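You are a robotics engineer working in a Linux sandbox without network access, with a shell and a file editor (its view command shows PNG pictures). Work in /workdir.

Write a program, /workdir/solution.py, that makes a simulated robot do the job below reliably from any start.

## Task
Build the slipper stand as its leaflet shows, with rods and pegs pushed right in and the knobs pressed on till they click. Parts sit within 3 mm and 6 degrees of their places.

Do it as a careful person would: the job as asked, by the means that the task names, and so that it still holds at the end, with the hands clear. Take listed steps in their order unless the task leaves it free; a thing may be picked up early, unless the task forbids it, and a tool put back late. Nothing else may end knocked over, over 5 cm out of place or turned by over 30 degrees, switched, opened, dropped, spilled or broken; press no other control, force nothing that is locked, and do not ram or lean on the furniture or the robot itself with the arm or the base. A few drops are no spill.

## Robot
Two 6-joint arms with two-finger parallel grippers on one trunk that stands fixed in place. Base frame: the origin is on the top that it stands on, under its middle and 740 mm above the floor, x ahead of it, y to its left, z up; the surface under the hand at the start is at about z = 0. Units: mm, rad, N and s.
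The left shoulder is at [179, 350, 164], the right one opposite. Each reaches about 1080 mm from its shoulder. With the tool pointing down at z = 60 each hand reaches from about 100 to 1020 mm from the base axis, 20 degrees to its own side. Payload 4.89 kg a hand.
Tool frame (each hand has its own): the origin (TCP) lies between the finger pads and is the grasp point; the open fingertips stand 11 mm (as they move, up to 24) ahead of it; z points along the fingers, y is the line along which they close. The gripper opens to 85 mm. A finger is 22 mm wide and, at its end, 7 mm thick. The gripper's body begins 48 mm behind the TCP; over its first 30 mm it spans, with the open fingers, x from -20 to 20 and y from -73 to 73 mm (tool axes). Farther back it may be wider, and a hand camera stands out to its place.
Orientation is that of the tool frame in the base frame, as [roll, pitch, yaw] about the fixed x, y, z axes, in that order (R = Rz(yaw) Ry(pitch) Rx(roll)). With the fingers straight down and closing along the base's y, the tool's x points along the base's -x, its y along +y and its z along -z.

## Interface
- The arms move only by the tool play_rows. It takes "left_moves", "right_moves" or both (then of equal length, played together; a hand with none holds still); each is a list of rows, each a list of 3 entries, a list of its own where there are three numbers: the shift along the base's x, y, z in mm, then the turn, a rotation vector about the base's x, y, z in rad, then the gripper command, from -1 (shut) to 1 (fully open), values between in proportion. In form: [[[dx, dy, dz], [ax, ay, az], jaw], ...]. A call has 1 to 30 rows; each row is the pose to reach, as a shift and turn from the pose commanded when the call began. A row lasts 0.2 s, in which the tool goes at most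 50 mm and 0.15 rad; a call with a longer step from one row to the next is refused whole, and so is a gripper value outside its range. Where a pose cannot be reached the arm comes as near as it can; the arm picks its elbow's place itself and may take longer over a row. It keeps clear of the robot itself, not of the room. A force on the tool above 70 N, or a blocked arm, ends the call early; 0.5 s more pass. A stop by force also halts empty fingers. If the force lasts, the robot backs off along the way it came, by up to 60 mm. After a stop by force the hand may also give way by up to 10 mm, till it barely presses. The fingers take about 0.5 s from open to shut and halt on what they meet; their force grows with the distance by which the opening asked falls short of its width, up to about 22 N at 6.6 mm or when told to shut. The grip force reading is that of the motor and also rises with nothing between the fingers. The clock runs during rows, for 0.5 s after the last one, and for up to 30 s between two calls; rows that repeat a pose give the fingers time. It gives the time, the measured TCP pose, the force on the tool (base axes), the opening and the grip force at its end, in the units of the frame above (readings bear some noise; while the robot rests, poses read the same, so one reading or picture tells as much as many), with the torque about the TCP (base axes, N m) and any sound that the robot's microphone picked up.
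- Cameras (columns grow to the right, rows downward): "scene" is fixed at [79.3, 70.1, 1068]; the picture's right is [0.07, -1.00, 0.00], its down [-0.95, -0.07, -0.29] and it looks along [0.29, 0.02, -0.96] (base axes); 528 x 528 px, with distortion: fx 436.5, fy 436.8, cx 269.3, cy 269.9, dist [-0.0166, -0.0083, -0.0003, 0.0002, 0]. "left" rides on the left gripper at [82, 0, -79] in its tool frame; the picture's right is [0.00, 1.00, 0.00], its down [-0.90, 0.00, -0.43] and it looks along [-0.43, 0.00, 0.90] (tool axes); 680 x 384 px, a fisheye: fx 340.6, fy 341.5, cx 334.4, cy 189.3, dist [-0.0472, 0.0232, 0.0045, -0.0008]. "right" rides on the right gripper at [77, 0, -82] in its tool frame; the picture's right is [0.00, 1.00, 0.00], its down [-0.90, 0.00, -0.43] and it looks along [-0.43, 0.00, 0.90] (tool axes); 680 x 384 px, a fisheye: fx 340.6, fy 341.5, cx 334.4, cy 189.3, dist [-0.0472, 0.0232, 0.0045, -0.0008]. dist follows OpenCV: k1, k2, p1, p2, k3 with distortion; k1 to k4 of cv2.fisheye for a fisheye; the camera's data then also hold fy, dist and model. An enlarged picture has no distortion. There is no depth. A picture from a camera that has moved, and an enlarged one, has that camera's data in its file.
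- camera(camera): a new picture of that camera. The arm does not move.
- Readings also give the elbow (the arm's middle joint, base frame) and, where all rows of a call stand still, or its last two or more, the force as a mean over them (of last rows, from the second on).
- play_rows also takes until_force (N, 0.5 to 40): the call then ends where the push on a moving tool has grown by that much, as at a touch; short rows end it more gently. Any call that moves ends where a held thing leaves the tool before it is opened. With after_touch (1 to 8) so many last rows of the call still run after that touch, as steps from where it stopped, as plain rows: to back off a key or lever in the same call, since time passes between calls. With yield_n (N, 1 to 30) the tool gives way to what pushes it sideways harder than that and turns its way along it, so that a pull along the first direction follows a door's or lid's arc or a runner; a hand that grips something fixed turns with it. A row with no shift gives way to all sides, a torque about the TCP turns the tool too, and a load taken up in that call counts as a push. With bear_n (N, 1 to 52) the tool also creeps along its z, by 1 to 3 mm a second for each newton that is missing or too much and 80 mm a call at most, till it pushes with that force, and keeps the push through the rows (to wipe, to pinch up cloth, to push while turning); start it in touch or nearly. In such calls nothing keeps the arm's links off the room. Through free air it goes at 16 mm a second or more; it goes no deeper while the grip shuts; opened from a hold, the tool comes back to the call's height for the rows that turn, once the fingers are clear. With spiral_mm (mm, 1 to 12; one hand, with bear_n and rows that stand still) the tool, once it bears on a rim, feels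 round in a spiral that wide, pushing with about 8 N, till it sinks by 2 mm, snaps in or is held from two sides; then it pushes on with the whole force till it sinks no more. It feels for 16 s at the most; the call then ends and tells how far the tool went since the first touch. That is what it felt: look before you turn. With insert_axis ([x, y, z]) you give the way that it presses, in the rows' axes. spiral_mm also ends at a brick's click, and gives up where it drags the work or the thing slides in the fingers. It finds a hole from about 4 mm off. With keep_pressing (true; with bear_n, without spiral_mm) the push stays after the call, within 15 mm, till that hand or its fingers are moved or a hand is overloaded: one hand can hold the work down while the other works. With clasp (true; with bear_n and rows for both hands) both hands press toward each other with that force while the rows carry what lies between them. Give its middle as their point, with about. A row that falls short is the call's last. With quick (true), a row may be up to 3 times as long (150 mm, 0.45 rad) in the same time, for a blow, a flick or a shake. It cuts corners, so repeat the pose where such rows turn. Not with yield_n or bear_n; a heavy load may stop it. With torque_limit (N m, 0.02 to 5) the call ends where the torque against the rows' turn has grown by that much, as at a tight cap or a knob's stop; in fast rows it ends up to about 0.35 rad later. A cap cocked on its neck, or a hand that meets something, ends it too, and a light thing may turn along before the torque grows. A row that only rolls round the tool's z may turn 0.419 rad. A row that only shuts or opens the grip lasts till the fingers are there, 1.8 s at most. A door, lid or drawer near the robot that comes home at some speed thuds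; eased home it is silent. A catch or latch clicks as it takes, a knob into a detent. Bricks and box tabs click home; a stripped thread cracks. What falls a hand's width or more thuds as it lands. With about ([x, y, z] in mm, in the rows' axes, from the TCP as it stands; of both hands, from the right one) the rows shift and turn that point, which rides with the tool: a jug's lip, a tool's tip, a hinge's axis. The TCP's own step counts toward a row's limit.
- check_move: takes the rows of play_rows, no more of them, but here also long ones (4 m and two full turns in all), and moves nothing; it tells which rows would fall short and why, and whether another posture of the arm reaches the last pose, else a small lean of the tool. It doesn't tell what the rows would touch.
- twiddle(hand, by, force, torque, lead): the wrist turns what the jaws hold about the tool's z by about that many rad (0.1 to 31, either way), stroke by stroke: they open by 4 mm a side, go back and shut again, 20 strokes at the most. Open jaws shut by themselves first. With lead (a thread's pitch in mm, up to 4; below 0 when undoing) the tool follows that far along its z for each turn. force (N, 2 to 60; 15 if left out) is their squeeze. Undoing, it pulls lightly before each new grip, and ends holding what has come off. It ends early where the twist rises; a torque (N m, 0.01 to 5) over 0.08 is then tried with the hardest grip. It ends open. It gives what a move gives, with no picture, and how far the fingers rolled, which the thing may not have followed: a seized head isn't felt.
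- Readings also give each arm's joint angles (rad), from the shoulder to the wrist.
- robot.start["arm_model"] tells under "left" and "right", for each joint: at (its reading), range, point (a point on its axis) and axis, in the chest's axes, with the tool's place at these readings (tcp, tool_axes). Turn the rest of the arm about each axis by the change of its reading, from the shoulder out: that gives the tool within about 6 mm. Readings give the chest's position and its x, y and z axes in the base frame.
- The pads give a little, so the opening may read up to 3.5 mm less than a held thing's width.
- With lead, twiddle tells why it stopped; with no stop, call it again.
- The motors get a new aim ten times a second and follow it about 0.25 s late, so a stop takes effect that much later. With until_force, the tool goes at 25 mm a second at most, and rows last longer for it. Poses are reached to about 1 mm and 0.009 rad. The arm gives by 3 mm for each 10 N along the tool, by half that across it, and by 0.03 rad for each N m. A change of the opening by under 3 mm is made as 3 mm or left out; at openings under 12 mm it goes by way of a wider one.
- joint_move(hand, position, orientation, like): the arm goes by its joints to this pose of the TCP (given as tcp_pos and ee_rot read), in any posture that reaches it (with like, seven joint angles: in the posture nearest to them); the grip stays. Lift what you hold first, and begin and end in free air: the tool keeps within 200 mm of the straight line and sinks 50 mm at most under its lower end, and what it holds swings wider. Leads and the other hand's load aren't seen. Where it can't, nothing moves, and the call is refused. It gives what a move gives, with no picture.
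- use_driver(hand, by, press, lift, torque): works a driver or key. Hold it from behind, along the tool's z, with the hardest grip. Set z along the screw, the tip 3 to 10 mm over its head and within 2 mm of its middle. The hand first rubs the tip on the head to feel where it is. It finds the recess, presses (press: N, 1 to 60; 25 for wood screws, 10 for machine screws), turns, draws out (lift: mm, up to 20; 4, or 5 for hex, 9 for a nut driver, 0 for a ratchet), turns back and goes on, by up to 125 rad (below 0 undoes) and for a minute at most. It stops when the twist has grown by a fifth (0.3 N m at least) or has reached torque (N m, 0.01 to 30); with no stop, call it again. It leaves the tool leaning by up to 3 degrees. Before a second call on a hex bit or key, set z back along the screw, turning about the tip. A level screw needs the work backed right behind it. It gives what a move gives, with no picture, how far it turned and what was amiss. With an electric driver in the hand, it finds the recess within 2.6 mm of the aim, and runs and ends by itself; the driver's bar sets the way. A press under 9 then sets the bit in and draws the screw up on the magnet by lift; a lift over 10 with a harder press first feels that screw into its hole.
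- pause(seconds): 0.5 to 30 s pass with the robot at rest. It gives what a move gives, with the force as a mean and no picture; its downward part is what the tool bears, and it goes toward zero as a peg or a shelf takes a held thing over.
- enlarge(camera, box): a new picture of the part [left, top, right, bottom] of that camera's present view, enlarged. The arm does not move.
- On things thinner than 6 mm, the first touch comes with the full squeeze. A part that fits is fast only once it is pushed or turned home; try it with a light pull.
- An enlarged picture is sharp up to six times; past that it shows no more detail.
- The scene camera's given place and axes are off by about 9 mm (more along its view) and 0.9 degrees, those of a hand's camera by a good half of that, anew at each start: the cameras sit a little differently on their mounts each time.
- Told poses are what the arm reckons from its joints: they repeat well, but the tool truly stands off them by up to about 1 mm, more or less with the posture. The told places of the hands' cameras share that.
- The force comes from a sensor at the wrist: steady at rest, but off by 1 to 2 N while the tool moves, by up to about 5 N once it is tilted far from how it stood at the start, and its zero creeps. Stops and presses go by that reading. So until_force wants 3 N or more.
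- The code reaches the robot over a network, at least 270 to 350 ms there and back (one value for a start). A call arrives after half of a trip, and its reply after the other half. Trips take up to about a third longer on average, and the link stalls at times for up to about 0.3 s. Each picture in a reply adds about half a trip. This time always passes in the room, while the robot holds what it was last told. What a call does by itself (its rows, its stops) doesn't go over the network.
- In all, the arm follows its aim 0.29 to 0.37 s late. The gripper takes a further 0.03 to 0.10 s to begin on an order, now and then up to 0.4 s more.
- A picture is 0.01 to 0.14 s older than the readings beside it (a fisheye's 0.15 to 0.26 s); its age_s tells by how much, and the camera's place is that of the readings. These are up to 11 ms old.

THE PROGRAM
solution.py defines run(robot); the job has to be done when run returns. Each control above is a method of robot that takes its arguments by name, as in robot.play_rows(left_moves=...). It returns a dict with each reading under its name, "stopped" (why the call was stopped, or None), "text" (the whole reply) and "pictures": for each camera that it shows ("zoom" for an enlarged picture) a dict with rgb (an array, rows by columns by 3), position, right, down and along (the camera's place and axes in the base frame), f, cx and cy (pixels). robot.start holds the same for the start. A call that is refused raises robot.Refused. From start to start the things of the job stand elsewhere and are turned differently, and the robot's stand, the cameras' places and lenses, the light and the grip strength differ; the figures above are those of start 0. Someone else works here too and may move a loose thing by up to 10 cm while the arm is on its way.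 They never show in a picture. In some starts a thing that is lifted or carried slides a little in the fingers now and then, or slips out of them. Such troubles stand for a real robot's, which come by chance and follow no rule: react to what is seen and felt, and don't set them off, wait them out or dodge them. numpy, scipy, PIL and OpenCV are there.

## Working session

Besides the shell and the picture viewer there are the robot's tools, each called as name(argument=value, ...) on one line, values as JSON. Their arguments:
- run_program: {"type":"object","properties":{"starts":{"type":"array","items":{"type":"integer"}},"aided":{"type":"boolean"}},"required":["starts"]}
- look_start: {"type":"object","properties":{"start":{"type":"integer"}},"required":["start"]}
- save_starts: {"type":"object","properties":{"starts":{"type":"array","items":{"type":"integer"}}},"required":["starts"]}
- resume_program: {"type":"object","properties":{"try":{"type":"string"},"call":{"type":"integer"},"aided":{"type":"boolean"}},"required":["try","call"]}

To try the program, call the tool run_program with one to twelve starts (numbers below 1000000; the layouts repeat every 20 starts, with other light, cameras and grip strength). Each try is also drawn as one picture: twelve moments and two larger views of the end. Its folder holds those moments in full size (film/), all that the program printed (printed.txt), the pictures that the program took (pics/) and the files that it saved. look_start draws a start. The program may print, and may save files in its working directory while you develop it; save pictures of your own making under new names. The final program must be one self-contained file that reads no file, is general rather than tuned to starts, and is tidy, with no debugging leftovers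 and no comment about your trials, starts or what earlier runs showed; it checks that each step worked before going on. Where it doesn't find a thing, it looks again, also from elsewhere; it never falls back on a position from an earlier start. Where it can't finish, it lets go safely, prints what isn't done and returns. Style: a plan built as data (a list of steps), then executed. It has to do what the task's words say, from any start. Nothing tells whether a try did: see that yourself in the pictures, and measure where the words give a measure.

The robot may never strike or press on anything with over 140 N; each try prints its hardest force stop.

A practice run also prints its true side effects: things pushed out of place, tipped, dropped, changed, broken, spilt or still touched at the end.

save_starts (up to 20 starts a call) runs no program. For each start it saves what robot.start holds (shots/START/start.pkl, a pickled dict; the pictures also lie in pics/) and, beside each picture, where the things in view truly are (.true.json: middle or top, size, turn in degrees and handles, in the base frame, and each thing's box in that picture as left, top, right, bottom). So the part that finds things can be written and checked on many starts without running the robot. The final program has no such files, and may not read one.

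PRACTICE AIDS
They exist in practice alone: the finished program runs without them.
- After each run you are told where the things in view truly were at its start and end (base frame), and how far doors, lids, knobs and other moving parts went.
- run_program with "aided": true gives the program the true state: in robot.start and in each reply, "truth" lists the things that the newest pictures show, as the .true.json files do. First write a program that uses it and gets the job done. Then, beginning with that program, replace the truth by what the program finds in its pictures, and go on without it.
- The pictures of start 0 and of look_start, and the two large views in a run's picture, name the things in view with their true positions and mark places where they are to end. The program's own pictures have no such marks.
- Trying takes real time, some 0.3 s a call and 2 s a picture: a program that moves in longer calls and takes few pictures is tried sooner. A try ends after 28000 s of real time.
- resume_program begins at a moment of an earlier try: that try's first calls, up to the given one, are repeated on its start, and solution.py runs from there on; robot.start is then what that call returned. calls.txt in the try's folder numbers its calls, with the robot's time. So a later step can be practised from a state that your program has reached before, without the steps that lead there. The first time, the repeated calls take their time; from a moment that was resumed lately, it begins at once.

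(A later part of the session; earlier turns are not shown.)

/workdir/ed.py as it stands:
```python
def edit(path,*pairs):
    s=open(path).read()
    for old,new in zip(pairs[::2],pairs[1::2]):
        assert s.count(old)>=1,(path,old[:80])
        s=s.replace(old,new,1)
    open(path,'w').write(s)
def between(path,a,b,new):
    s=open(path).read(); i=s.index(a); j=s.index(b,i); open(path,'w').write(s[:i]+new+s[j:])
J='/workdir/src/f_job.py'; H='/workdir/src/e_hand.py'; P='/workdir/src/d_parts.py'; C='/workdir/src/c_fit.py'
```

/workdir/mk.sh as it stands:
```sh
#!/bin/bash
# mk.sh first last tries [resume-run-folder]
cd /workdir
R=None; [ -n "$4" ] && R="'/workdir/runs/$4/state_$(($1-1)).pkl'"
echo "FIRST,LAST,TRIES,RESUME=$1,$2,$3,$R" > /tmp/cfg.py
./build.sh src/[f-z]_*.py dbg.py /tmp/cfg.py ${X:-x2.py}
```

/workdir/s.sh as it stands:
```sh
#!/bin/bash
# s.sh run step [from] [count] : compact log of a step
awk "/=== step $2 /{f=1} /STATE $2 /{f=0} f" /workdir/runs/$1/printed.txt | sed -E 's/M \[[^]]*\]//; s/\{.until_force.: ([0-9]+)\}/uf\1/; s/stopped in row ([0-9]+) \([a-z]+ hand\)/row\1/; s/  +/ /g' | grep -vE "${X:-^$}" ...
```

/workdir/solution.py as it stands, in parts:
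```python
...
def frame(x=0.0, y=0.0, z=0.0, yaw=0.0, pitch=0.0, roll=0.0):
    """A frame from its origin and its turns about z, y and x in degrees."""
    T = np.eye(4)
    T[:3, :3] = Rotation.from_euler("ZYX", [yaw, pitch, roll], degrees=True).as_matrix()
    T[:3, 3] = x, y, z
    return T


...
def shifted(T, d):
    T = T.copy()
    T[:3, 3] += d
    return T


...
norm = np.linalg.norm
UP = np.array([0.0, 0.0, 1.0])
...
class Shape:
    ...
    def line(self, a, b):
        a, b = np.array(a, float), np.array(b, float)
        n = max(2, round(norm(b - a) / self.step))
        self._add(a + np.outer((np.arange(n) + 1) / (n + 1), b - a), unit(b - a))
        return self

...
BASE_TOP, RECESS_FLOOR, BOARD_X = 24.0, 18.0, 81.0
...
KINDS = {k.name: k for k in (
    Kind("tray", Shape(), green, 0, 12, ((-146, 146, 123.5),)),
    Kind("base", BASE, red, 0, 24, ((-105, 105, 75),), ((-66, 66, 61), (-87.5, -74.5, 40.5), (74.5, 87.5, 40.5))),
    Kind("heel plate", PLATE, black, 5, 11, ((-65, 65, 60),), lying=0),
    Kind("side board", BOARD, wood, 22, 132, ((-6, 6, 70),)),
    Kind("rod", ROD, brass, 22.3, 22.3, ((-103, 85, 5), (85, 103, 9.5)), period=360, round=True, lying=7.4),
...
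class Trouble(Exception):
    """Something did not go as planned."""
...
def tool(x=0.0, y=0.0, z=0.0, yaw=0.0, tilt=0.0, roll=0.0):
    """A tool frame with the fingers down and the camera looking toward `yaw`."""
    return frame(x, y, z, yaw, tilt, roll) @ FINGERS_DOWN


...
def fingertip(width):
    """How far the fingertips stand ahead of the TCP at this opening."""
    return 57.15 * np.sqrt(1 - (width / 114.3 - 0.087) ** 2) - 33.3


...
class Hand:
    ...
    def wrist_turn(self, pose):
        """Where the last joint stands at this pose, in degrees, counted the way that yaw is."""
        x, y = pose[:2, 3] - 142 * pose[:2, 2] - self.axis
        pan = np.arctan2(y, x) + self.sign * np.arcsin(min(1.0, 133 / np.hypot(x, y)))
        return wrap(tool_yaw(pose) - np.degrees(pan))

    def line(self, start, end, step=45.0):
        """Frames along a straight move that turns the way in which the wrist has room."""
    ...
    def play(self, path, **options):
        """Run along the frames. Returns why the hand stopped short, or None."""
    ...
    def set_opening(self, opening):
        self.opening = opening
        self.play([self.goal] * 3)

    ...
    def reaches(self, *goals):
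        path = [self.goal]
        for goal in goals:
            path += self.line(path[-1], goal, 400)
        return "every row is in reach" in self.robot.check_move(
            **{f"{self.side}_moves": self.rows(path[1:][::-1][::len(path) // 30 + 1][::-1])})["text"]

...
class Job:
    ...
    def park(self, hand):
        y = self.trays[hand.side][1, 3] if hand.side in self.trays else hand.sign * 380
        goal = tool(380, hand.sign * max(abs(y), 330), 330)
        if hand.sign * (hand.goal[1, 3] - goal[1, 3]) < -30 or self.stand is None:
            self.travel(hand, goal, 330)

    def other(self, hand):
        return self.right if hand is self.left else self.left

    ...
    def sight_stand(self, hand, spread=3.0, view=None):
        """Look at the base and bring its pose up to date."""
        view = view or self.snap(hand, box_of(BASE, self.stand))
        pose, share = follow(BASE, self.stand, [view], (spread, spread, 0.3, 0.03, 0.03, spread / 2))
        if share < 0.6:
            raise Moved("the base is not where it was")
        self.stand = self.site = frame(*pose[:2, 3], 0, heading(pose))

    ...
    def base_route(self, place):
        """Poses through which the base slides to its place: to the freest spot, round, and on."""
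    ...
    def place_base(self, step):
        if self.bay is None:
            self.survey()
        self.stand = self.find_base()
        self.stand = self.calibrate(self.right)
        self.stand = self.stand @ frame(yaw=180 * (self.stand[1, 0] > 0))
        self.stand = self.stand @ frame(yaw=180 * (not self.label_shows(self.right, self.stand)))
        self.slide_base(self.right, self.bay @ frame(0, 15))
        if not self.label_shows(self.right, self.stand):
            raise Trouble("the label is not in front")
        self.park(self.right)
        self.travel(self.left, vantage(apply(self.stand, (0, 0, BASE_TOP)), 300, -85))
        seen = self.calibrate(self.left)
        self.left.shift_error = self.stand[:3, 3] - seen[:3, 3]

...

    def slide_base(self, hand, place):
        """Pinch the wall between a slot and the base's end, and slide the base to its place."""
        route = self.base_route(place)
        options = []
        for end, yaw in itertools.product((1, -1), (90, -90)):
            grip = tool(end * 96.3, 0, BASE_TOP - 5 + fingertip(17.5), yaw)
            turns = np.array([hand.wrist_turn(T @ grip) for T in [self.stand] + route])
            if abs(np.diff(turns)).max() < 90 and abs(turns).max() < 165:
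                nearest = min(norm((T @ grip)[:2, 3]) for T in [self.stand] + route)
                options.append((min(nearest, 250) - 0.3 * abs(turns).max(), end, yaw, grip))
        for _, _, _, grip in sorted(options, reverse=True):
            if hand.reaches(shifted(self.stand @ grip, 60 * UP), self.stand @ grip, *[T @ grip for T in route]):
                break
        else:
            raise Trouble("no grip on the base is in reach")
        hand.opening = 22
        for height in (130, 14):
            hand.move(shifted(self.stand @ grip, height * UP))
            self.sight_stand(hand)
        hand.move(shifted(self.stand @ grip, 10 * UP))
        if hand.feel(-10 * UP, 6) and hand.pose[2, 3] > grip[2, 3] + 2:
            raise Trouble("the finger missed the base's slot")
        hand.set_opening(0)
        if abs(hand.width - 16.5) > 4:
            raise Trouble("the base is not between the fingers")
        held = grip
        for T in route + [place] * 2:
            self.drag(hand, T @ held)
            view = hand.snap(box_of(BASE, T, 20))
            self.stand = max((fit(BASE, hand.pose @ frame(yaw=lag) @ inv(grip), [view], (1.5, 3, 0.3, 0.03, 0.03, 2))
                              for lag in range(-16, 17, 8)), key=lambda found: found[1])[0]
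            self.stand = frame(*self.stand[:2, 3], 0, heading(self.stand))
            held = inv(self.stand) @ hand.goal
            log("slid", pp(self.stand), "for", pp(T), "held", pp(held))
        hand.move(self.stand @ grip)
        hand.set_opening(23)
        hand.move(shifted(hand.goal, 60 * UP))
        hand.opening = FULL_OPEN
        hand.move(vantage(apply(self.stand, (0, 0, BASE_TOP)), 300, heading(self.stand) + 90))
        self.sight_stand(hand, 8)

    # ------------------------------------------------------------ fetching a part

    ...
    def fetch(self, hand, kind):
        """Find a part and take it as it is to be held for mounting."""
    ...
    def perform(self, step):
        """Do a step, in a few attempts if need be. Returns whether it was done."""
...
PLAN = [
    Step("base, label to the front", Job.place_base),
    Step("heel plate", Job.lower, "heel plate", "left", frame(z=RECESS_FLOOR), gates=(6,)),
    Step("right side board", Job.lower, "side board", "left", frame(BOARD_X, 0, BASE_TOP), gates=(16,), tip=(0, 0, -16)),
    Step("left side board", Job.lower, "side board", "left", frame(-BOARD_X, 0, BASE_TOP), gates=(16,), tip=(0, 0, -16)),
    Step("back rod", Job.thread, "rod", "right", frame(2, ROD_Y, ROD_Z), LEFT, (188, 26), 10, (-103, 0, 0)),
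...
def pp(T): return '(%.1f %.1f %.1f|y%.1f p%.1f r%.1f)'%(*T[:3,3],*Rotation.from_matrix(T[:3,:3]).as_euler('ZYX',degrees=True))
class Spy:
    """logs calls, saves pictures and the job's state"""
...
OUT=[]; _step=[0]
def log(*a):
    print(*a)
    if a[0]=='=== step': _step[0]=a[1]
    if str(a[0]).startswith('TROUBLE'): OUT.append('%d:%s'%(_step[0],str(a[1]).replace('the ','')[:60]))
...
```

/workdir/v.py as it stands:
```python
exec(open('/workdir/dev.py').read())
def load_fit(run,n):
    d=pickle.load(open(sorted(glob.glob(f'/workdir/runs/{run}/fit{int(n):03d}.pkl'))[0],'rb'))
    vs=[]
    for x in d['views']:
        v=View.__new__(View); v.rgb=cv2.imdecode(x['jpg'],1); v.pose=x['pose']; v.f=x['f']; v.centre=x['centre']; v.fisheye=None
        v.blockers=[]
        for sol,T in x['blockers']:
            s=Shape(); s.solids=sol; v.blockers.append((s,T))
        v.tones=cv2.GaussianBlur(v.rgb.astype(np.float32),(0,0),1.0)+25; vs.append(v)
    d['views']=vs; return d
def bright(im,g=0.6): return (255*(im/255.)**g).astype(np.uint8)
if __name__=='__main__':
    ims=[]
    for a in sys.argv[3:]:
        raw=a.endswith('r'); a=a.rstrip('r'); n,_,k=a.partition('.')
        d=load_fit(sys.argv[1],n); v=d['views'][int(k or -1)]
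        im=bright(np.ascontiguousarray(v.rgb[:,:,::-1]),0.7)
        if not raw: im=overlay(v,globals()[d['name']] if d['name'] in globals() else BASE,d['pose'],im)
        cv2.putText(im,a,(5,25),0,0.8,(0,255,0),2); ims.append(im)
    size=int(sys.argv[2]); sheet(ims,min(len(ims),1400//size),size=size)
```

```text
truly, at the start (base frame, mm): slipper stand base middle [296.0, 48.0, 12.0], turned -94.0 degrees; heel plate middle [365.0, 274.0, 20.0], turned -90.0 degrees; cross rail middle [344.0, -296.0, 20.0], turned -90.0 degrees; slipper sign middle [414.0, -236.0, 22.0], turned -90.0 degrees; side board middle [360.0, 446.0, 86.0], turned -90.0 degrees; brass rod middle [234.0, -299.0, 22.0], turned 0.0 degrees; locking peg middle [240.0, 254.0, 22.0], turned -179.0 degrees; side board middle [360.0, 386.0, 86.0], turned -90.0 degrees; brass rod middle [279.0, -299.0, 22.0], turned 0.0 degrees; locking peg middle [415.0, -376.0, 22.0], turned -172.0 degrees; rod knob middle [241.0, 416.0, 22.0], turned 0.0 degrees; rod knob middle [241.0, 346.0, 22.0], turned 1.0 degrees; slipper stand leaflet middle [548.0, 19.0, 133.0], turned -90.0 degrees; rod tray middle [326.0, -296.0, 10.0], turned -90.0 degrees
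truly, at the end (base frame, mm): slipper stand base middle [332.0, 15.0, 12.0], turned -86.0 degrees; heel plate middle [331.0, 14.0, 33.0], turned -86.0 degrees; cross rail middle [331.0, 14.0, 141.0], turned -87.0 degrees; slipper sign middle [331.0, 14.0, 155.0], turned -87.0 degrees; side board middle [327.0, 96.0, 88.0], turned -86.0 degrees; brass rod middle [386.0, 15.0, 115.0], turned -176.0 degrees; locking peg middle [326.0, 104.0, 152.0], turned 3.0 degrees; side board middle [337.0, -66.0, 88.0], turned -87.0 degrees; brass rod middle [278.0, 9.0, 115.0], turned 4.0 degrees; locking peg middle [337.0, -76.0, 152.0], turned 3.0 degrees; rod knob middle [271.0, 111.0, 115.0], turned -176.0 degrees; rod knob middle [379.0, 117.0, 115.0], turned -176.0 degrees; board tray middle [325.0, 334.0, 11.0], turned -90.0 degrees; rod tray middle [326.0, -296.0, 10.0], turned -90.0 degrees; slipper stand leaflet middle [548.0, 19.0, 133.0], turned -90.0 degrees
                                                                                                                                                                                                                                                                                                                                                                                                                                                                                                                                                                                                                                                                                                                                                                                                                                                                                                                                                                                                                                                                                                                                                                                                                                                                                                                                                                                                                                                                              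                                                                                                                                                                                                                                                                                                                                                                                                                                                                                                                                                                                                                                                                                                                                                                                                                                                                                                                                                                                                                                                                                      
['0:base is not where it was']

start 55: the program ran to its end; ended at 1064 s after 626 calls; force stops 0; side effects: none; picture: runs/039_start55/film.png
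truly, at the start (base frame, mm): slipper stand base middle [257.0, 113.0, 12.0], turned -99.0 degrees; heel plate middle [392.0, 375.0, 20.0], turned -92.0 degrees; cross rail middle [353.0, -194.0, 20.0], turned -92.0 degrees; slipper sign middle [425.0, -136.0, 22.0], turned -92.0 degrees; side board middle [392.0, 547.0, 86.0], turned -92.0 degrees; brass rod middle [243.0, -194.0, 22.0], turned -2.0 degrees; locking peg middle [266.0, 358.0, 22.0], turned 179.0 degrees; side board middle [390.0, 487.0, 86.0], turned -92.0 degrees; brass rod middle [288.0, -195.0, 22.0], turned -2.0 degrees; locking peg middle [421.0, -276.0, 22.0], turned -173.0 degrees; rod knob middle [272.0, 521.0, 22.0], turned -1.0 degrees; rod knob middle [270.0, 451.0, 22.0], turned -1.0 degrees; board tray middle [353.0, 436.0, 11.0], turned -92.0 degrees; rod tray middle [335.0, -194.0, 10.0], turned -92.0 degrees; slipper stand leaflet middle [566.0, 115.0, 133.0], turned -92.0 degrees
truly, at the end (base frame, mm): slipper stand base middle [358.0, 124.0, 12.0], turned -90.0 degrees; heel plate middle [359.0, 123.0, 33.0], turned -90.0 degrees; cross rail middle [359.0, 124.0, 141.0], turned -90.0 degrees; slipper sign middle [359.0, 124.0, 155.0], turned -91.0 degrees; side board middle [359.0, 205.0, 88.0], turned -90.0 degrees; brass rod middle [413.0, 120.0, 115.0], turned 0.0 degrees; locking peg middle [359.0, 214.0, 152.0], turned 0.0 degrees; side board middle [358.0, 43.0, 88.0], turned -90.0 degrees; brass rod middle [305.0, 121.0, 115.0], turned 0.0 degrees; locking peg middle [357.0, 34.0, 152.0], turned -1.0 degrees; rod knob middle [306.0, 224.0, 115.0], turned 180.0 degrees; rod knob middle [414.0, 223.0, 115.0], turned 180.0 degrees; board tray middle [354.0, 436.0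, 11.0], turned -92.0 degrees; rod tray middle [335.0, -194.0, 10.0], turned -92.0 degrees; slipper stand leaflet middle [566.0, 115.0, 133.0], turned -92.0 degrees
                                                                                                                                                                                                                                                                                                                                                                                                                                                                                                                                                                                                                                                                                                                                                                                                                                                                                                                                                                                                                                                                                                                                                                                                                                                                                                                                                                                                                                                                                                                                                                                                                                                                                                                                                                                                                                                                                                                                                                                                                                                                                                                                                                                                                                                                                                                           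                                                                
['1:left hand was stopped: stopped in row 4 (left hand): held th', '1:left hand was stopped: stopped in row 4 (left hand): held th', '13:right hand was stopped: stopped in row 4 (right hand): held ']
```

```bash
cd /workdir; ls runs/039_start55 | grep -vE "^fit|^state" ; ls runs/039_start55/film | head -20; X='~' W=190 ./s.sh 039_start55 13 1 42
```

```text
calls.txt
film
film.png
pics
printed.txt
solution.py
00_0s.png
01_41s.png
02_77s.png
03_121s.png
04_175s.png
05_250s.png
06_355s.png
07_493s.png
08_682s.png
09_799s.png
10_937s.png
11_1064s.png
=== step 13 sign
 #575 r n9 [406.5, -187.7, 422.9] F [0.9, -0.2, 1.9] w 85.1 
found sign [(0.85, '(425.0 -137.0 6.0|y88.6 p0.0 r0.0)'), (0.66, '(461.0 -53.0 6.0|y88.6 p0.0 r0.0)'), (0.64, '(503.0 -87.5 6.0|y12.2 p0.0 r0.0)')]
 #577 r n4 [420.2, -136.7, 269.8] F [0.9, 0.1, 0.9] w 85.1 
 #579 r n6 [481.8, -110.0, 260.2] F [1.5, -1.2, 1.3] w 85.1 
 fit248 SIGN (424.6 -136.1 6.5|y-91.7 p0.0 r0.0) 0.63
grip (0.0 0.0 40.8|y-0.0 p0.0 r180.0) 462
 #582 r n13 [424.0, -135.9, 92.8] F [1.0, -0.1, 1.5] w 24.3 
 fit251 SIGN (424.6 -136.2 6.5|y-91.6 p-0.0 r-0.1) 0.97
 #584 r n1 [424.1, -136.0, 77.1] F [1.4, -0.7, 1.7] w 24.3 
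 #585 r n6 uf5 [424.8, -136.1, 47.0] F [1.4, 0.0, 1.4] w 24.3 
 fit252 SIGN (424.7 -136.4 6.4|y-91.6 p-0.1 r-0.1) 0.83
 #587 r n3 [424.9, -136.1, 47.2] F [1.3, -0.2, 1.6] w 4.0 
width 4.0 force [ 1.3 -0.2 1.6]
 #588 r n4 [424.3, -136.1, 87.3] F [0.9, 0.0, 0.7] w 0.0 row4: the held thing left the tool; the commanded pose is now the measured one
sign: the right hand was stopped: row4: the held thing left the tool; the commanded pose is now the measured one
TROUBLE the right hand was stopped: row4: the held thing left the tool; the commanded pose is now the measured one
 #591 r n3 [424.4, -136.1, 87.0] F [1.0, 0.1, 1.0] w 8.0 
 #592 r n9 uf15 [423.9, -136.3, 137.3] F [1.1, -0.8, 0.3] w 8.0 
 #593 r n16 uf15 [423.7, -136.2, 230.3] F [1.0, -0.2, 0.3] w 8.0 
settle False [-0.41 -0.27 0.3 ]
 #595 r n15 [380.0, -329.8, 329.6] F [1.0, 0.4, 1.4] w 8.0 
=== step 13 sign
 #596 r n5 [445.6, -135.8, 422.3] F [1.3, -1.2, 1.7] w 8.0 
found sign [(0.84, '(424.4 -134.7 6.0|y88.6 p0.0 r0.0)'), (0.67, '(463.4 -49.2 6.0|y88.6 p0.0 r0.0)'), (0.58, '(514.4 -88.2 6.0|y6.1 p0.0 r0.0)'), (0.57, '(518.9 39.3 6.0|y88.6 p0.0 r0.0)')]
 #598 r n4 [420.1, -134.6, 268.8] F [1.2, -0.3, 1.2] w 8.0 
 #600 r n6 [481.8, -108.1, 260.6] F [1.3, -1.1, 1.7] w 8.0 
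 fit253 SIGN (424.4 -135.7 7.1|y-91.7 p0.0 r-0.0) 0.67
grip (0.0 0.0 40.8|y-0.0 p0.0 r180.0) 462
 #603 r n13 [423.9, -135.5, 93.0] F [1.1, -0.5, 1.2] w 23.9 
 fit256 SIGN (424.2 -136.3 7.1|y-91.6 p-0.1 r-0.2) 0.97
 #605 r n1 [424.0, -136.7, 77.7] F [1.3, -0.1, 1.1] w 23.9 
 #606 r n6 uf5 [424.5, -136.5, 47.8] F [1.4, -0.4, 1.3] w 23.9 
 fit257 SIGN (424.3 -136.2 7.1|y-91.6 p-0.1 r-0.2) 0.78
 #608 r n3 [424.5, -136.5, 48.1] F [2.1, -0.1, 1.6] w 4.0 
width 4.0 force [ 2.1 -0.1 1.6]
 #609 r n4 [424.1, -136.2, 88.0] F [0.8, -0.1, 0.1] w 4.0 
width 4.0 force [ 1. -0.2 0.1] [ 0.06 0.13 -0.01] load (-0.2 -0.0 41.0|y-0.0 p0.0 r180.0)
 #611 r n11 [357.4, 123.8, 219.2] F [1.1, -1.0, 1.2] w 4.0 
load (0.1 0.3 41.0|y0.0 p-0.3 r-179.9) 0.93
 #614 r n2 [358.8, 123.9, 198.0] F [0.7, -0.1, 1.3] w 4.0 
load (0.1 0.3 41.1|y0.0 p-0.2 r-179.9) 0.91
```

```bash
cd /workdir; X='~|^ fit' W=150 ./s.sh 039_start46 0 1 34; echo; X='~' W=150 ./s.sh 039_start41 11 4 26; echo;  X='~' W=150 ./s.sh 039_start40 1 2 24
```

```text
=== step 0 base, label to the front
 #1 l n6 [380.1, 379.8, 329.9] F [0.1, 0.8, -0.3] w 85.0 
 #2 r n7 [380.1, -379.9, 329.6] F [0.2, 0.7, 0.1] w 85.0 
 #3 l n3 [418.7, 370.1, 422.1] F [0.3, 0.2, -1.0] w 85.0 
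 #5 l n3 [380.3, 401.8, 330.0] F [0.5, -0.1, 0.6] w 85.0 
 #6 r n4 [418.8, -260.4, 422.2] F [-0.4, 0.3, 0.9] w 85.0 
 #8 r n3 [380.2, -330.0, 329.9] F [0.1, 0.7, 0.6] w 85.0 
 #9 r n10 [357.6, 91.0, 422.2] F [-0.2, -0.3, 1.2] w 85.0 
 #11 r n13 [292.8, 101.7, 231.9] F [0.3, 0.3, 0.4] w 85.0 
 #13 r n4 [153.0, 102.0, 231.9] F [0.3, -0.3, -0.1] w 85.0 
 #15 r n11 [209.8, 99.1, 232.0] F [-0.5, -0.2, 0.1] w 85.0 
 #17 r n11 [152.8, 95.8, 231.9] F [0.5, -0.2, -0.2] w 85.0 
 #19 r n4 [293.0, 95.3, 232.1] F [0.0, 0.1, 0.0] w 85.0 
cal right [1.78 3.44 7.4 ] [ 0.11 0.08 0.04 0.05 -0.07] [220.22 102.24 11.97] 0.14255317787602667
 #21 r n20 [217.2, 162.2, 217.7] F [0.4, 0.0, -0.5] w 85.0 
 #22 r n3 [205.3, 172.4, 215.7] F [0.4, 0.7, -0.2] w 85.0 
label -0.004207611
pivot [319.04 89.57] 27.05 -104.96530725781045
base, label to the front: no grip on the base is in reach
TROUBLE no grip on the base is in reach
 #28 r n15 [379.4, -330.2, 329.8] F [-0.1, -0.1, -0.1] w 85.0 
=== step 0 base, label to the front
 #29 r n10 [357.3, 91.2, 422.0] F [-0.1, 0.1, 1.5] w 85.0 
 #31 r n13 [300.3, 106.4, 231.9] F [0.5, -0.1, 0.9] w 85.0 
 #33 r n4 [160.4, 105.8, 231.6] F [0.4, 0.6, 0.0] w 85.0 
 #35 r n11 [218.5, 102.7, 231.7] F [0.2, -0.1, -0.3] w 85.0 
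 #37 r n11 [160.6, 100.1, 231.6] F [0.2, -0.2, 0.0] w 85.0 
 #39 r n4 [301.4, 99.8, 232.2] F [-0.6, -0.2, 0.2] w 85.0 
cal right [1.58 3.06 7.47] [ 0.05 0.11 -0.04 0.11 -0.04] [220.06 102.44 12.06] 0.13449151392898992
 #41 r n20 [217.2, 162.8, 217.6] F [0.4, 0.0, -0.6] w 85.0 
 #42 r n3 [205.1, 172.5, 215.8] F [0.2, 0.5, 0.0] w 85.0 
label -0.005325079
pivot [319.04 89.57] 27.05 -105.06165329266001
 #45 r n20 [292.5, 132.4, 181.1] F [0.1, -0.2, 0.0] w 21.8 

found peg [(0.71, '(283.0 255.0 22.3|y91.7 p0.0 r0.0)')]
 #494 l n5 [321.3, 256.0, 250.6] F [0.1, 0.1, 1.2] w 0.0 
 #496 l n6 [377.2, 212.6, 229.6] F [0.7, 0.6, 0.9] w 0.0 
 fit230 PEG (284.8 256.9 25.4|y92.7 p0.0 r0.0) 0.42
 fit233 PEG (284.8 257.1 19.9|y90.7 p0.6 r-0.0) 0.27
 fit236 PEG (287.1 258.0 3.6|y92.7 p-2.7 r-0.0) 0.22
 fit239 PEG (284.8 257.1 25.5|y92.7 p-0.9 r-0.0) 0.44
 fit242 PEG (284.9 257.1 26.3|y92.6 p-0.7 r-0.0) 0.40
 fit245 PEG (285.7 256.3 17.7|y91.3 p13.2 r-0.1) 0.33
 fit248 PEG (286.3 256.2 12.2|y91.1 p14.4 r-0.1) 0.40
 fit251 PEG (285.0 256.7 25.4|y92.4 p9.7 r0.1) 0.30
 fit254 PEG (284.9 256.8 27.4|y93.1 p11.1 r0.3) 0.44
 fit257 PEG (284.6 256.7 22.8|y91.7 p-10.3 r-0.0) 0.34
 fit260 PEG (287.2 259.0 2.4|y93.6 p-12.2 r-0.4) 0.30
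 fit263 PEG (285.1 256.7 24.4|y93.0 p-10.8 r-0.3) 0.36
 fit266 PEG (285.0 256.2 26.9|y92.6 p-9.2 r-0.2) 0.36
grip (6.5 0.0 14.8|y-0.0 p0.0 r180.0) 274
 #499 l n14 [286.1, 263.8, 85.9] F [-0.8, 0.1, 0.5] w 26.6 
 fit269 PEG (284.4 258.2 25.3|y92.6 p0.1 r-0.0) 0.85
 #501 l n1 [286.1, 265.1, 69.5] F [-0.4, -0.3, 0.4] w 26.6 
 #502 l n6 uf5 [286.1, 264.9, 40.1] F [-0.2, -0.2, 0.1] w 26.6 
 fit270 PEG (284.7 258.6 25.2|y92.5 p0.1 r-0.0) 0.65
 #504 l n3 [285.6, 264.8, 39.8] F [-2.1, 0.0, 0.4] w 21.6 
width 21.6 force [-2.1 0. 0.4]
 #505 l n3 [285.6, 265.0, 39.7] F [-0.4, -0.1, 0.5] w 27.7 
left peg: the fingers did not close on the peg alone

 #70 l n16 [471.6, 435.2, 422.3] F [0.4, -1.0, 0.5] w 85.1 
found heel plate [(0.72, '(434.0 365.0 5.0|y86.7 p0.0 r0.0)')]
 #72 l n5 [429.0, 365.8, 242.4] F [-0.1, 0.3, 0.2] w 85.1 
 #74 l n6 [490.4, 338.9, 233.3] F [0.0, -0.1, 0.4] w 85.1 
 fit064 PLATE (435.6 365.8 5.0|y-92.8 p-0.0 r-0.3) 0.74
grip (0.0 0.0 32.8|y-0.0 p0.0 r180.0) 380
 #77 l n19 [434.9, 367.2, 82.8] F [0.0, -0.1, 0.5] w 39.6 
 fit067 PLATE (437.3 374.1 5.0|y-92.8 p0.0 r0.0) 0.65
 #79 l n1 [436.4, 374.9, 68.1] F [0.1, -0.5, 0.7] w 39.6 
 #80 l n6 uf5 [437.1, 375.1, 57.0] F [0.8, 0.1, 1.4] w 39.6 row4: TOUCH
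touched early [ 0.11 -0.77 -19.12 0. -0. 0. ]
heel plate: the fingers do not get round the heel plate
TROUBLE the fingers do not get round the heel plate
 #83 l n3 [436.0, 374.9, 57.1] F [0.4, 0.0, 0.7] w 47.7 
 #84 l n9 uf15 [436.4, 374.8, 107.1] F [-0.2, -0.2, -0.3] w 47.7 
 #85 l n20 uf15 [436.4, 375.1, 223.9] F [0.1, -0.1, -0.3] w 47.7 
 #86 l n1 uf15 [436.6, 375.3, 229.9] F [0.1, 0.0, 0.0] w 47.7 
settle False [0.26 0.05 0. ]
 #88 l n14 [379.1, 435.4, 329.8] F [-0.2, -0.1, -0.1] w 47.7 
=== step 1 heel plate
 #89 l n3 [471.4, 435.0, 422.1] F [0.2, -0.5, 0.3] w 47.7 
found heel plate [(0.67, '(407.0 375.5 5.0|y86.7 p0.0 r0.0)')]
 #91 l n5 [401.2, 376.5, 242.2] F [0.0, -0.2, 0.7] w 47.7 
 #93 l n6 [463.2, 349.7, 233.6] F [-0.4, -0.1, 0.4] w 47.7 
```

```bash
cd /workdir; sed -n '22,30p;42,50p' runs/039_start46/calls.txt | cut -c1-160; python v.py 039_start41 400 230.0 230.1 230.0r 269 270 270r
```

```text
22 49.6 s play_rows
23 49.9 s enlarge
24 50.7 s check_move
25 51.1 s check_move
26 52.4 s pause
27 53.8 s pause
28 57.8 s play_rows
29 61.0 s play_rows
30 61.4 s enlarge
42 89.0 s play_rows
43 89.3 s enlarge
44 90.2 s check_move
45 95.2 s play_rows
46 97.3 s play_rows
47 97.6 s enlarge
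48 99.5 s play_rows
49 99.8 s enlarge
50 101.3 s play_rows
```

View /tmp/m.png

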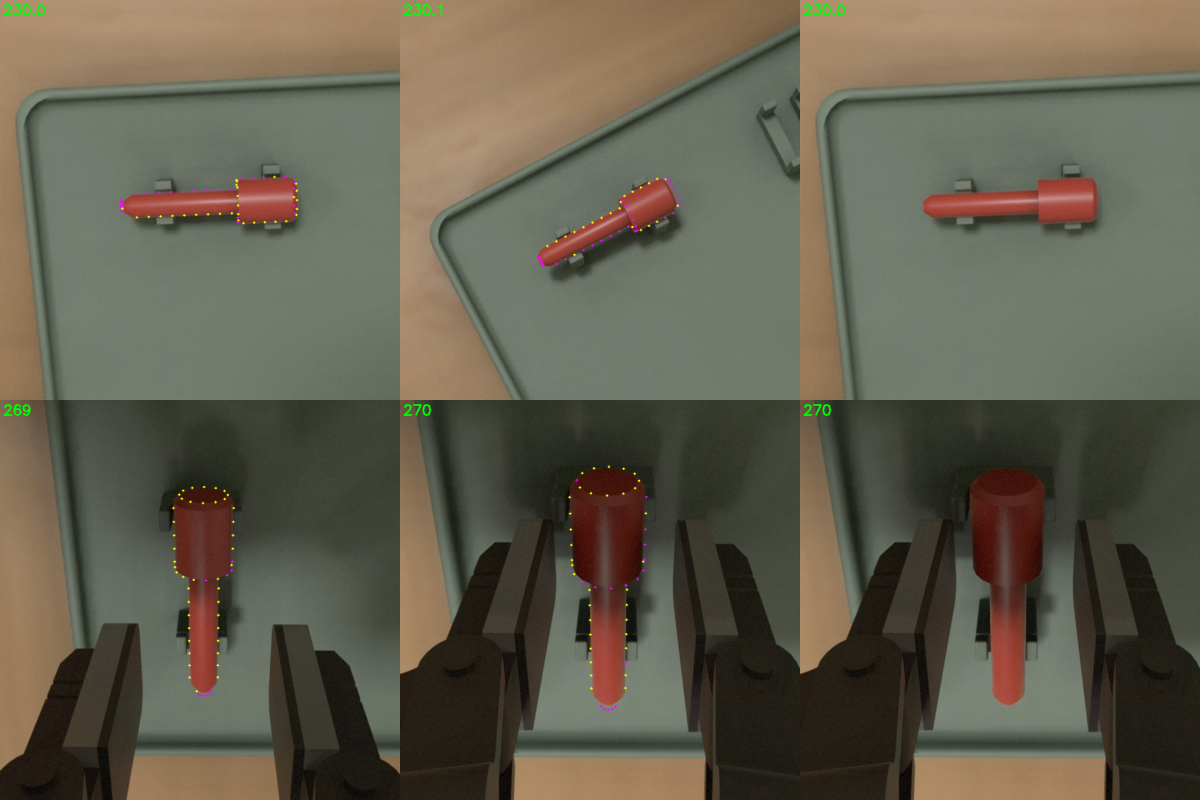

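```bash
cd /workdir; cat > /tmp/e.py <<'EOF'
from ed import *
between(J,'''    def slide_base(self, hand, place):''','''        hand.opening = 22
''','''    def base_grip(self, hand, route):
        """A pinch on the wall between a slot and the base's end, and as much of the route as the arm follows with it."""
        for count in range(len(route), 0, -1):
            poses, options = [self.stand] + route[:count], []
            for end, yaw in itertools.product((1, -1), (90, -90)):
                grip = tool(end * 96.3, 0, BASE_TOP - 5 + fingertip(17.5), yaw)
                turns = np.array([hand.wrist_turn(T @ grip) for T in poses])
                if abs(np.diff(turns)).max() < 90 and abs(turns).max() < 165:
                    nearest = min(norm((T @ grip)[:2, 3]) for T in poses)
                    options.append((min(nearest, 250) - 0.3 * abs(turns).max(), grip))
            for _, grip in sorted(options, key=lambda option: -option[0]):
                if hand.reaches(shifted(self.stand @ grip, 60 * UP), *[T @ grip for T in poses]):
                    log("basegrip", count, len(route), pp(grip))
                    return grip, route[:count]
        raise Trouble("no grip on the base is in reach")

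    def slide_base(self, hand, place):
        """Slide the base toward its place. Returns whether one grip took it all the way."""
        grip, route = self.base_grip(hand, self.base_route(place))
''')
edit(J,'''for T in route + [place] * 2:''','''for T in route + route[-1:] * 2:''',
'''        self.sight_stand(hand, 8)
''','''        self.sight_stand(hand, 8)
        return route[-1] is place
''',
'''        self.slide_base(self.right, self.bay @ frame(0, 15))
''','''        if not any(self.slide_base(self.right, self.bay @ frame(0, 15)) for _ in range(3)):
            raise Trouble("the base is not in its place")
''')
EOF
python /tmp/e.py
cat > x5.py <<'EOF'
def run(robot):
    import traceback
    job=Job(Spy(robot))
    try:
        job.perform(PLAN[0])
        for name,side in (("sign","right"),("side board","left")):
            hand=job.hands[side]; kind=KINDS[name]; job.park(job.other(hand))
            for k in range(4):
                real=hand.move
                def move(*g,**o):
                    if o.get('step')==10:
                        path=hand.line(hand.goal,shifted(hand.goal,30*UP),10); hand.play(path)
                        hand.opening=hand.width+1.5; hand.play([shifted(hand.goal,10*UP)]*3); hand.load=None
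                        raise Trouble("dropped")
                    return real(*g,**o)
                hand.move=move
                try: job.fetch(hand,kind)
                except Trouble as t: OUT.append(name[:4]+':'+str(t)[:22]); last=str(t)
                del hand.move
                hand.set_opening(hand.width+12); hand.move(shifted(hand.goal,80*UP)); job.park(hand)
                if last.startswith('no '): break
    except Exception: print(traceback.format_exc()[-900:]); OUT.append('CRASH')
    print(' '*3000); print(OUT)
EOF
X=x5.py ./mk.sh 0 14 3; python -m py_compile solution.py
```

```text
(no output)
```

run_program(starts=[46,26,6,2,16,19])

```text
start 46: the program ran to its end; ended at 380 s after 219 calls; force stops 0; side effects: none; picture: runs/040_start46/film.png
truly, at the start (base frame, mm): slipper stand base middle [220.0, 102.0, 12.0], turned 12.0 degrees; heel plate middle [402.0, 344.0, 20.0], turned -92.0 degrees; cross rail middle [355.0, -225.0, 20.0], turned -92.0 degrees; slipper sign middle [427.0, -168.0, 22.0], turned -92.0 degrees; side board middle [404.0, 516.0, 86.0], turned -93.0 degrees; brass rod middle [244.0, -222.0, 22.0], turned -2.0 degrees; locking peg middle [276.0, 329.0, 22.0], turned 178.0 degrees; side board middle [401.0, 456.0, 86.0], turned -92.0 degrees; brass rod middle [289.0, -224.0, 22.0], turned -2.0 degrees; locking peg middle [421.0, -307.0, 22.0], turned -174.0 degrees; rod knob middle [284.0, 492.0, 22.0], turned -2.0 degrees; rod knob middle [281.0, 422.0, 22.0], turned -2.0 degrees; slipper stand leaflet middle [572.0, 81.0, 133.0], turned -92.0 degrees; rod tray middle [337.0, -224.0, 10.0], turned -92.0 degrees; board tray middle [364.0, 406.0, 11.0], turned -93.0 degrees
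truly, at the end (base frame, mm): slipper stand base middle [366.0, 87.0, 12.0], turned -96.0 degrees; heel plate middle [402.0, 344.0, 20.0], turned -92.0 degrees; cross rail middle [355.0, -225.0, 20.0], turned -92.0 degrees; slipper sign middle [427.0, -168.0, 22.0], turned -92.0 degrees; side board middle [404.0, 516.0, 86.0], turned -93.0 degrees; brass rod middle [244.0, -222.0, 22.0], turned -2.0 degrees; locking peg middle [276.0, 329.0, 22.0], turned 177.0 degrees; side board middle [401.0, 456.0, 86.0], turned -92.0 degrees; brass rod middle [289.0, -224.0, 22.0], turned -2.0 degrees; locking peg middle [421.0, -307.0, 22.0], turned 178.0 degrees; rod knob middle [284.0, 492.0, 22.0], turned -2.0 degrees; rod knob middle [281.0, 422.0, 22.0], turned -2.0 degrees; board tray middle [364.0, 406.0, 11.0], turned -93.0 degrees; rod tray middle [337.0, -224.0, 10.0], turned -92.0 degrees
                                                                                                                                                                                                                                                                                                                                                                                                                                                                                                                                                                                                                                                                                                                                                                                                                                                                                                                                                                                                                                                                                                                                                                                                                                                                                                                                                                                                                                                                                                                                                    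                                                                                                                                                                                                                                                                                                                                                                                                                                                                                                                                                                                                                                                                                                                                                                                                                                                                                                              
['sign:dropped', 'sign:dropped', 'sign:dropped', 'sign:dropped', 'side:dropped', 'side:dropped', 'side:dropped', 'side:dropped']

start 26: the program ran to its end; ended at 418 s after 251 calls; force stops 0; side effects: none; picture: runs/040_start26/film.png
truly, at the start (base frame, mm): slipper stand base middle [220.0, 102.0, 12.0], turned 12.0 degrees; heel plate middle [402.0, 344.0, 20.0], turned -92.0 degrees; cross rail middle [355.0, -225.0, 20.0], turned -92.0 degrees; slipper sign middle [427.0, -168.0, 22.0], turned -92.0 degrees; side board middle [404.0, 516.0, 86.0], turned -93.0 degrees; brass rod middle [244.0, -222.0, 22.0], turned -2.0 degrees; locking peg middle [276.0, 329.0, 22.0], turned 178.0 degrees; side board middle [401.0, 456.0, 86.0], turned -92.0 degrees; brass rod middle [289.0, -224.0, 22.0], turned -2.0 degrees; locking peg middle [421.0, -307.0, 22.0], turned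 -174.0 degrees; rod knob middle [284.0, 492.0, 22.0], turned -2.0 degrees; rod knob middle [281.0, 422.0, 22.0], turned -2.0 degrees; slipper stand leaflet middle [572.0, 81.0, 133.0], turned -92.0 degrees; rod tray middle [337.0, -224.0, 10.0], turned -92.0 degrees; board tray middle [364.0, 406.0, 11.0], turned -93.0 degrees
truly, at the end (base frame, mm): slipper stand base middle [373.0, 90.0, 12.0], turned -96.0 degrees; heel plate middle [402.0, 344.0, 20.0], turned -92.0 degrees; cross rail middle [355.0, -225.0, 20.0], turned -92.0 degrees; slipper sign middle [425.0, -168.0, 22.0], turned -92.0 degrees; side board middle [404.0, 516.0, 86.0], turned -93.0 degrees; brass rod middle [244.0, -222.0, 22.0], turned -2.0 degrees; locking peg middle [276.0, 329.0, 22.0], turned 177.0 degrees; side board middle [401.0, 456.0, 86.0], turned -93.0 degrees; brass rod middle [289.0, -224.0, 22.0], turned -2.0 degrees; locking peg middle [421.0, -307.0, 22.0], turned -3.0 degrees; rod knob middle [284.0, 492.0, 22.0], turned -2.0 degrees; rod knob middle [281.0, 422.0, 22.0], turned -2.0 degrees; board tray middle [364.0, 406.0, 11.0], turned -93.0 degrees; rod tray middle [337.0, -224.0, 10.0], turned -92.0 degrees
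                                                                                                                                                                                                                                                                                                                                                                                                                                                                                                                                                                                                                                                                                                                                                                                                                                                                                                                                                                                                                                                                                                                                                                                                                                                                                                                                                                                                                                                                                                                                                                                                                                                                                                                                                                                                                                                                                                                                                                                                                                                                                                                                                                                                                                                                                                                                                                                                                                                                  
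['sign:dropped', 'sign:dropped', 'sign:dropped', 'sign:dropped', 'side:dropped', 'side:dropped', 'side:dropped', 'side:dropped']

start 6: the program ran to its end; ended at 365 s after 223 calls; force stops 0; side effects: none; picture: runs/040_start6/film.png
truly, at the start (base frame, mm): slipper stand base middle [220.0, 102.0, 12.0], turned 12.0 degrees; heel plate middle [402.0, 344.0, 20.0], turned -92.0 degrees; cross rail middle [355.0, -225.0, 20.0], turned -92.0 degrees; slipper sign middle [427.0, -168.0, 22.0], turned -92.0 degrees; side board middle [404.0, 516.0, 86.0], turned -93.0 degrees; brass rod middle [244.0, -222.0, 22.0], turned -2.0 degrees; locking peg middle [276.0, 329.0, 22.0], turned 178.0 degrees; side board middle [401.0, 456.0, 86.0], turned -92.0 degrees; brass rod middle [289.0, -224.0, 22.0], turned -2.0 degrees; locking peg middle [421.0, -307.0, 22.0], turned -174.0 degrees; rod knob middle [284.0, 492.0, 22.0], turned -2.0 degrees; rod knob middle [281.0, 422.0, 22.0], turned -2.0 degrees; rod tray middle [337.0, -224.0, 10.0], turned -92.0 degrees; slipper stand leaflet middle [572.0, 81.0, 133.0], turned -92.0 degrees; board tray middle [364.0, 406.0, 11.0], turned -93.0 degrees
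truly, at the end (base frame, mm): slipper stand base middle [368.0, 83.0, 12.0], turned -96.0 degrees; heel plate middle [402.0, 344.0, 20.0], turned -92.0 degrees; cross rail middle [355.0, -225.0, 20.0], turned -92.0 degrees; slipper sign middle [427.0, -168.0, 22.0], turned -92.0 degrees; side board middle [404.0, 516.0, 86.0], turned -93.0 degrees; brass rod middle [244.0, -222.0, 22.0], turned -2.0 degrees; locking peg middle [276.0, 329.0, 22.0], turned 177.0 degrees; side board middle [402.0, 456.0, 86.0], turned -93.0 degrees; brass rod middle [289.0, -224.0, 22.0], turned -2.0 degrees; locking peg middle [421.0, -307.0, 22.0], turned 177.0 degrees; rod knob middle [284.0, 492.0, 22.0], turned -2.0 degrees; rod knob middle [281.0, 422.0, 22.0], turned -2.0 degrees; board tray middle [364.0, 406.0, 11.0], turned -93.0 degrees; rod tray middle [337.0, -224.0, 10.0], turned -92.0 degrees
                                                                                                                                                                                                                                                                                                                                                                                                                                                                                                                                                                                                                                                                                                                                                                                                                                                                                                                                                                                                                                                                                                                                                                                                                                                                                                                                                                                                                                                                                                                                                    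                                                                                                                                                                                                                                                                                                                                                                                                                                                                                                                                                                                                                                                                                                                                                                                                                                                                                                              
['sign:dropped', 'sign:dropped', 'sign:dropped', 'sign:dropped', 'side:dropped', 'side:dropped', 'side:dropped', 'side:dropped']

start 2: the program ran to its end; ended at 384 s after 220 calls; force stops 0; side effects: none; picture: runs/040_start2/film.png
truly, at the start (base frame, mm): slipper stand base middle [200.0, 41.0, 12.0], turned 100.0 degrees; heel plate middle [459.0, 282.0, 20.0], turned -97.0 degrees; cross rail middle [371.0, -282.0, 20.0], turned -97.0 degrees; slipper sign middle [448.0, -230.0, 22.0], turned -97.0 degrees; side board middle [473.0, 453.0, 86.0], turned -97.0 degrees; brass rod middle [261.0, -272.0, 22.0], turned -7.0 degrees; locking peg middle [332.0, 276.0, 22.0], turned 174.0 degrees; side board middle [466.0, 393.0, 86.0], turned -97.0 degrees; brass rod middle [306.0, -277.0, 22.0], turned -7.0 degrees; locking peg middle [432.0, -370.0, 22.0], turned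 -178.0 degrees; rod knob middle [352.0, 438.0, 22.0], turned -6.0 degrees; rod knob middle [344.0, 368.0, 22.0], turned -6.0 degrees; slipper stand leaflet middle [610.0, 8.0, 133.0], turned -97.0 degrees; rod tray middle [353.0, -280.0, 10.0], turned -97.0 degrees; board tray middle [426.0, 346.0, 11.0], turned -97.0 degrees
truly, at the end (base frame, mm): slipper stand base middle [387.0, 35.0, 12.0], turned -90.0 degrees; heel plate middle [459.0, 282.0, 20.0], turned -97.0 degrees; cross rail middle [371.0, -282.0, 20.0], turned -97.0 degrees; slipper sign middle [448.0, -231.0, 22.0], turned -97.0 degrees; side board middle [473.0, 453.0, 86.0], turned -97.0 degrees; brass rod middle [261.0, -272.0, 22.0], turned -7.0 degrees; locking peg middle [333.0, 276.0, 22.0], turned 173.0 degrees; side board middle [467.0, 393.0, 86.0], turned -97.0 degrees; brass rod middle [306.0, -277.0, 22.0], turned -7.0 degrees; locking peg middle [432.0, -370.0, 22.0], turned 174.0 degrees; rod knob middle [352.0, 438.0, 22.0], turned -6.0 degrees; rod knob middle [344.0, 368.0, 22.0], turned -6.0 degrees; board tray middle [426.0, 346.0, 11.0], turned -97.0 degrees; rod tray middle [353.0, -280.0, 10.0], turned -97.0 degrees
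                                                                                                                                                                                                                                                                                                                                                                                                                                                                                                                                                                                                                                                                                                                                                                                                                                                                                                                                                                                                                                                                                                                                                                                                                                                                                                                                                                                                                                                                                                                                                                                                                                                                                                                                                                                                                                                                                                                                                                                                                                                                                                                                                                                                                                                                                                                                                                                                                                                                  
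['sign:dropped', 'sign:dropped', 'sign:dropped', 'sign:dropped', 'side:dropped', 'side:dropped', 'side:dropped', 'side:dropped']

start 16: the program ran to its end; ended at 263 s after 160 calls; force stops 0; side effects: none; picture: runs/040_start16/film.png
truly, at the start (base frame, mm): slipper stand base middle [221.0, 122.0, 12.0], turned 84.0 degrees; heel plate middle [361.0, 371.0, 20.0], turned -88.0 degrees; cross rail middle [363.0, -199.0, 20.0], turned -88.0 degrees; slipper sign middle [431.0, -136.0, 22.0], turned -88.0 degrees; side board middle [349.0, 543.0, 86.0], turned -88.0 degrees; brass rod middle [253.0, -206.0, 22.0], turned 2.0 degrees; locking peg middle [237.0, 346.0, 22.0], turned -177.0 degrees; side board middle [352.0, 483.0, 86.0], turned -88.0 degrees; brass rod middle [298.0, -204.0, 22.0], turned 2.0 degrees; locking peg middle [436.0, -276.0, 22.0], turned -169.0 degrees; rod knob middle [231.0, 509.0, 22.0], turned 3.0 degrees; rod knob middle [234.0, 439.0, 22.0], turned 3.0 degrees; board tray middle [319.0, 430.0, 11.0], turned -88.0 degrees; slipper stand leaflet middle [554.0, 124.0, 133.0], turned -88.0 degrees; rod tray middle [345.0, -200.0, 10.0], turned -88.0 degrees
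truly, at the end (base frame, mm): slipper stand base middle [332.0, 123.0, 12.0], turned -98.0 degrees; heel plate middle [361.0, 371.0, 20.0], turned -88.0 degrees; cross rail middle [360.0, -199.0, 20.0], turned -87.0 degrees; slipper sign middle [443.0, -135.0, 13.0], turned -87.0 degrees; side board middle [349.0, 543.0, 86.0], turned -88.0 degrees; brass rod middle [249.0, -207.0, 22.0], turned 3.0 degrees; locking peg middle [237.0, 346.0, 22.0], turned -177.0 degrees; side board middle [352.0, 483.0, 86.0], turned -88.0 degrees; brass rod middle [295.0, -205.0, 22.0], turned 3.0 degrees; locking peg middle [433.0, -276.0, 22.0], turned -177.0 degrees; rod knob middle [231.0, 509.0, 22.0], turned 3.0 degrees; rod knob middle [234.0, 439.0, 22.0], turned 3.0 degrees; board tray middle [319.0, 430.0, 11.0], turned -88.0 degrees; slipper stand leaflet middle [554.0, 124.0, 133.0], turned -88.0 degrees
                                                                                                                                                                                                                                                                                                                                                                                                                                                                                                                                                                                                                                                                                                                                                                                                                                                                                                                                                                                                                                                                                                                                                                                                                                                                                                                                                                                                                                                                                                                                        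                                                                                                                                                                                                                                                                                                                                                                                                                                                                                                                                                                                                                                                                                                                                                                                                                                                                                                                                                                                  
['sign:dropped', 'sign:dropped', 'sign:the right hand was sto', 'CRASH']

start 19: the program ran to its end; ended at 255 s after 156 calls; force stops 0; side effects: none; picture: runs/040_start19/film.png
truly, at the start (base frame, mm): slipper stand base middle [278.0, 151.0, 12.0], turned 149.0 degrees; heel plate middle [370.0, 377.0, 20.0], turned -91.0 degrees; cross rail middle [334.0, -192.0, 20.0], turned -91.0 degrees; slipper sign middle [405.0, -134.0, 22.0], turned -91.0 degrees; side board middle [369.0, 549.0, 86.0], turned -91.0 degrees; brass rod middle [223.0, -192.0, 22.0], turned -1.0 degrees; side board middle [367.0, 489.0, 86.0], turned -91.0 degrees; brass rod middle [268.0, -193.0, 22.0], turned -1.0 degrees; locking peg middle [402.0, -274.0, 22.0], turned -173.0 degrees; rod knob middle [249.0, 523.0,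 22.0], turned -1.0 degrees; rod knob middle [247.0, 453.0, 22.0], turned -1.0 degrees; board tray middle [331.0, 438.0, 11.0], turned -91.0 degrees; slipper stand leaflet middle [545.0, 118.0, 133.0], turned -91.0 degrees; rod tray middle [316.0, -192.0, 10.0], turned -91.0 degrees
truly, at the end (base frame, mm): slipper stand base middle [339.0, 121.0, 12.0], turned -88.0 degrees; heel plate middle [370.0, 377.0, 20.0], turned -91.0 degrees; cross rail middle [330.0, -192.0, 20.0], turned -91.0 degrees; slipper sign middle [417.0, -134.0, 13.0], turned -91.0 degrees; side board middle [369.0, 549.0, 86.0], turned -91.0 degrees; brass rod middle [219.0, -192.0, 22.0], turned -1.0 degrees; locking peg middle [244.0, 360.0, 22.0], turned 179.0 degrees; side board middle [367.0, 489.0, 86.0], turned -91.0 degrees; brass rod middle [264.0, -193.0, 22.0], turned -1.0 degrees; locking peg middle [398.0, -273.0, 22.0], turned 179.0 degrees; rod knob middle [249.0, 523.0, 22.0], turned -1.0 degrees; rod knob middle [247.0, 453.0, 22.0], turned -1.0 degrees; board tray middle [331.0, 438.0, 11.0], turned -91.0 degrees; slipper stand leaflet middle [545.0, 118.0, 133.0], turned -91.0 degrees
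                                                                                                                                                                                                                                                                                                                                                                                                                                                                                                                                                                                                                                                                                                                                                                                                                                                                                                                                                                                                                                                                                                                                                                                                                                                                                                                                                                                                                                                                                                                                                                                                                                                                                                                                                                                                                                                                                                                                                                                                                                                                                                                                                                                                                                                                                                                                                                                                                                                                                                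                          
['sign:dropped', 'sign:dropped', 'sign:the right hand was sto', 'CRASH']
```

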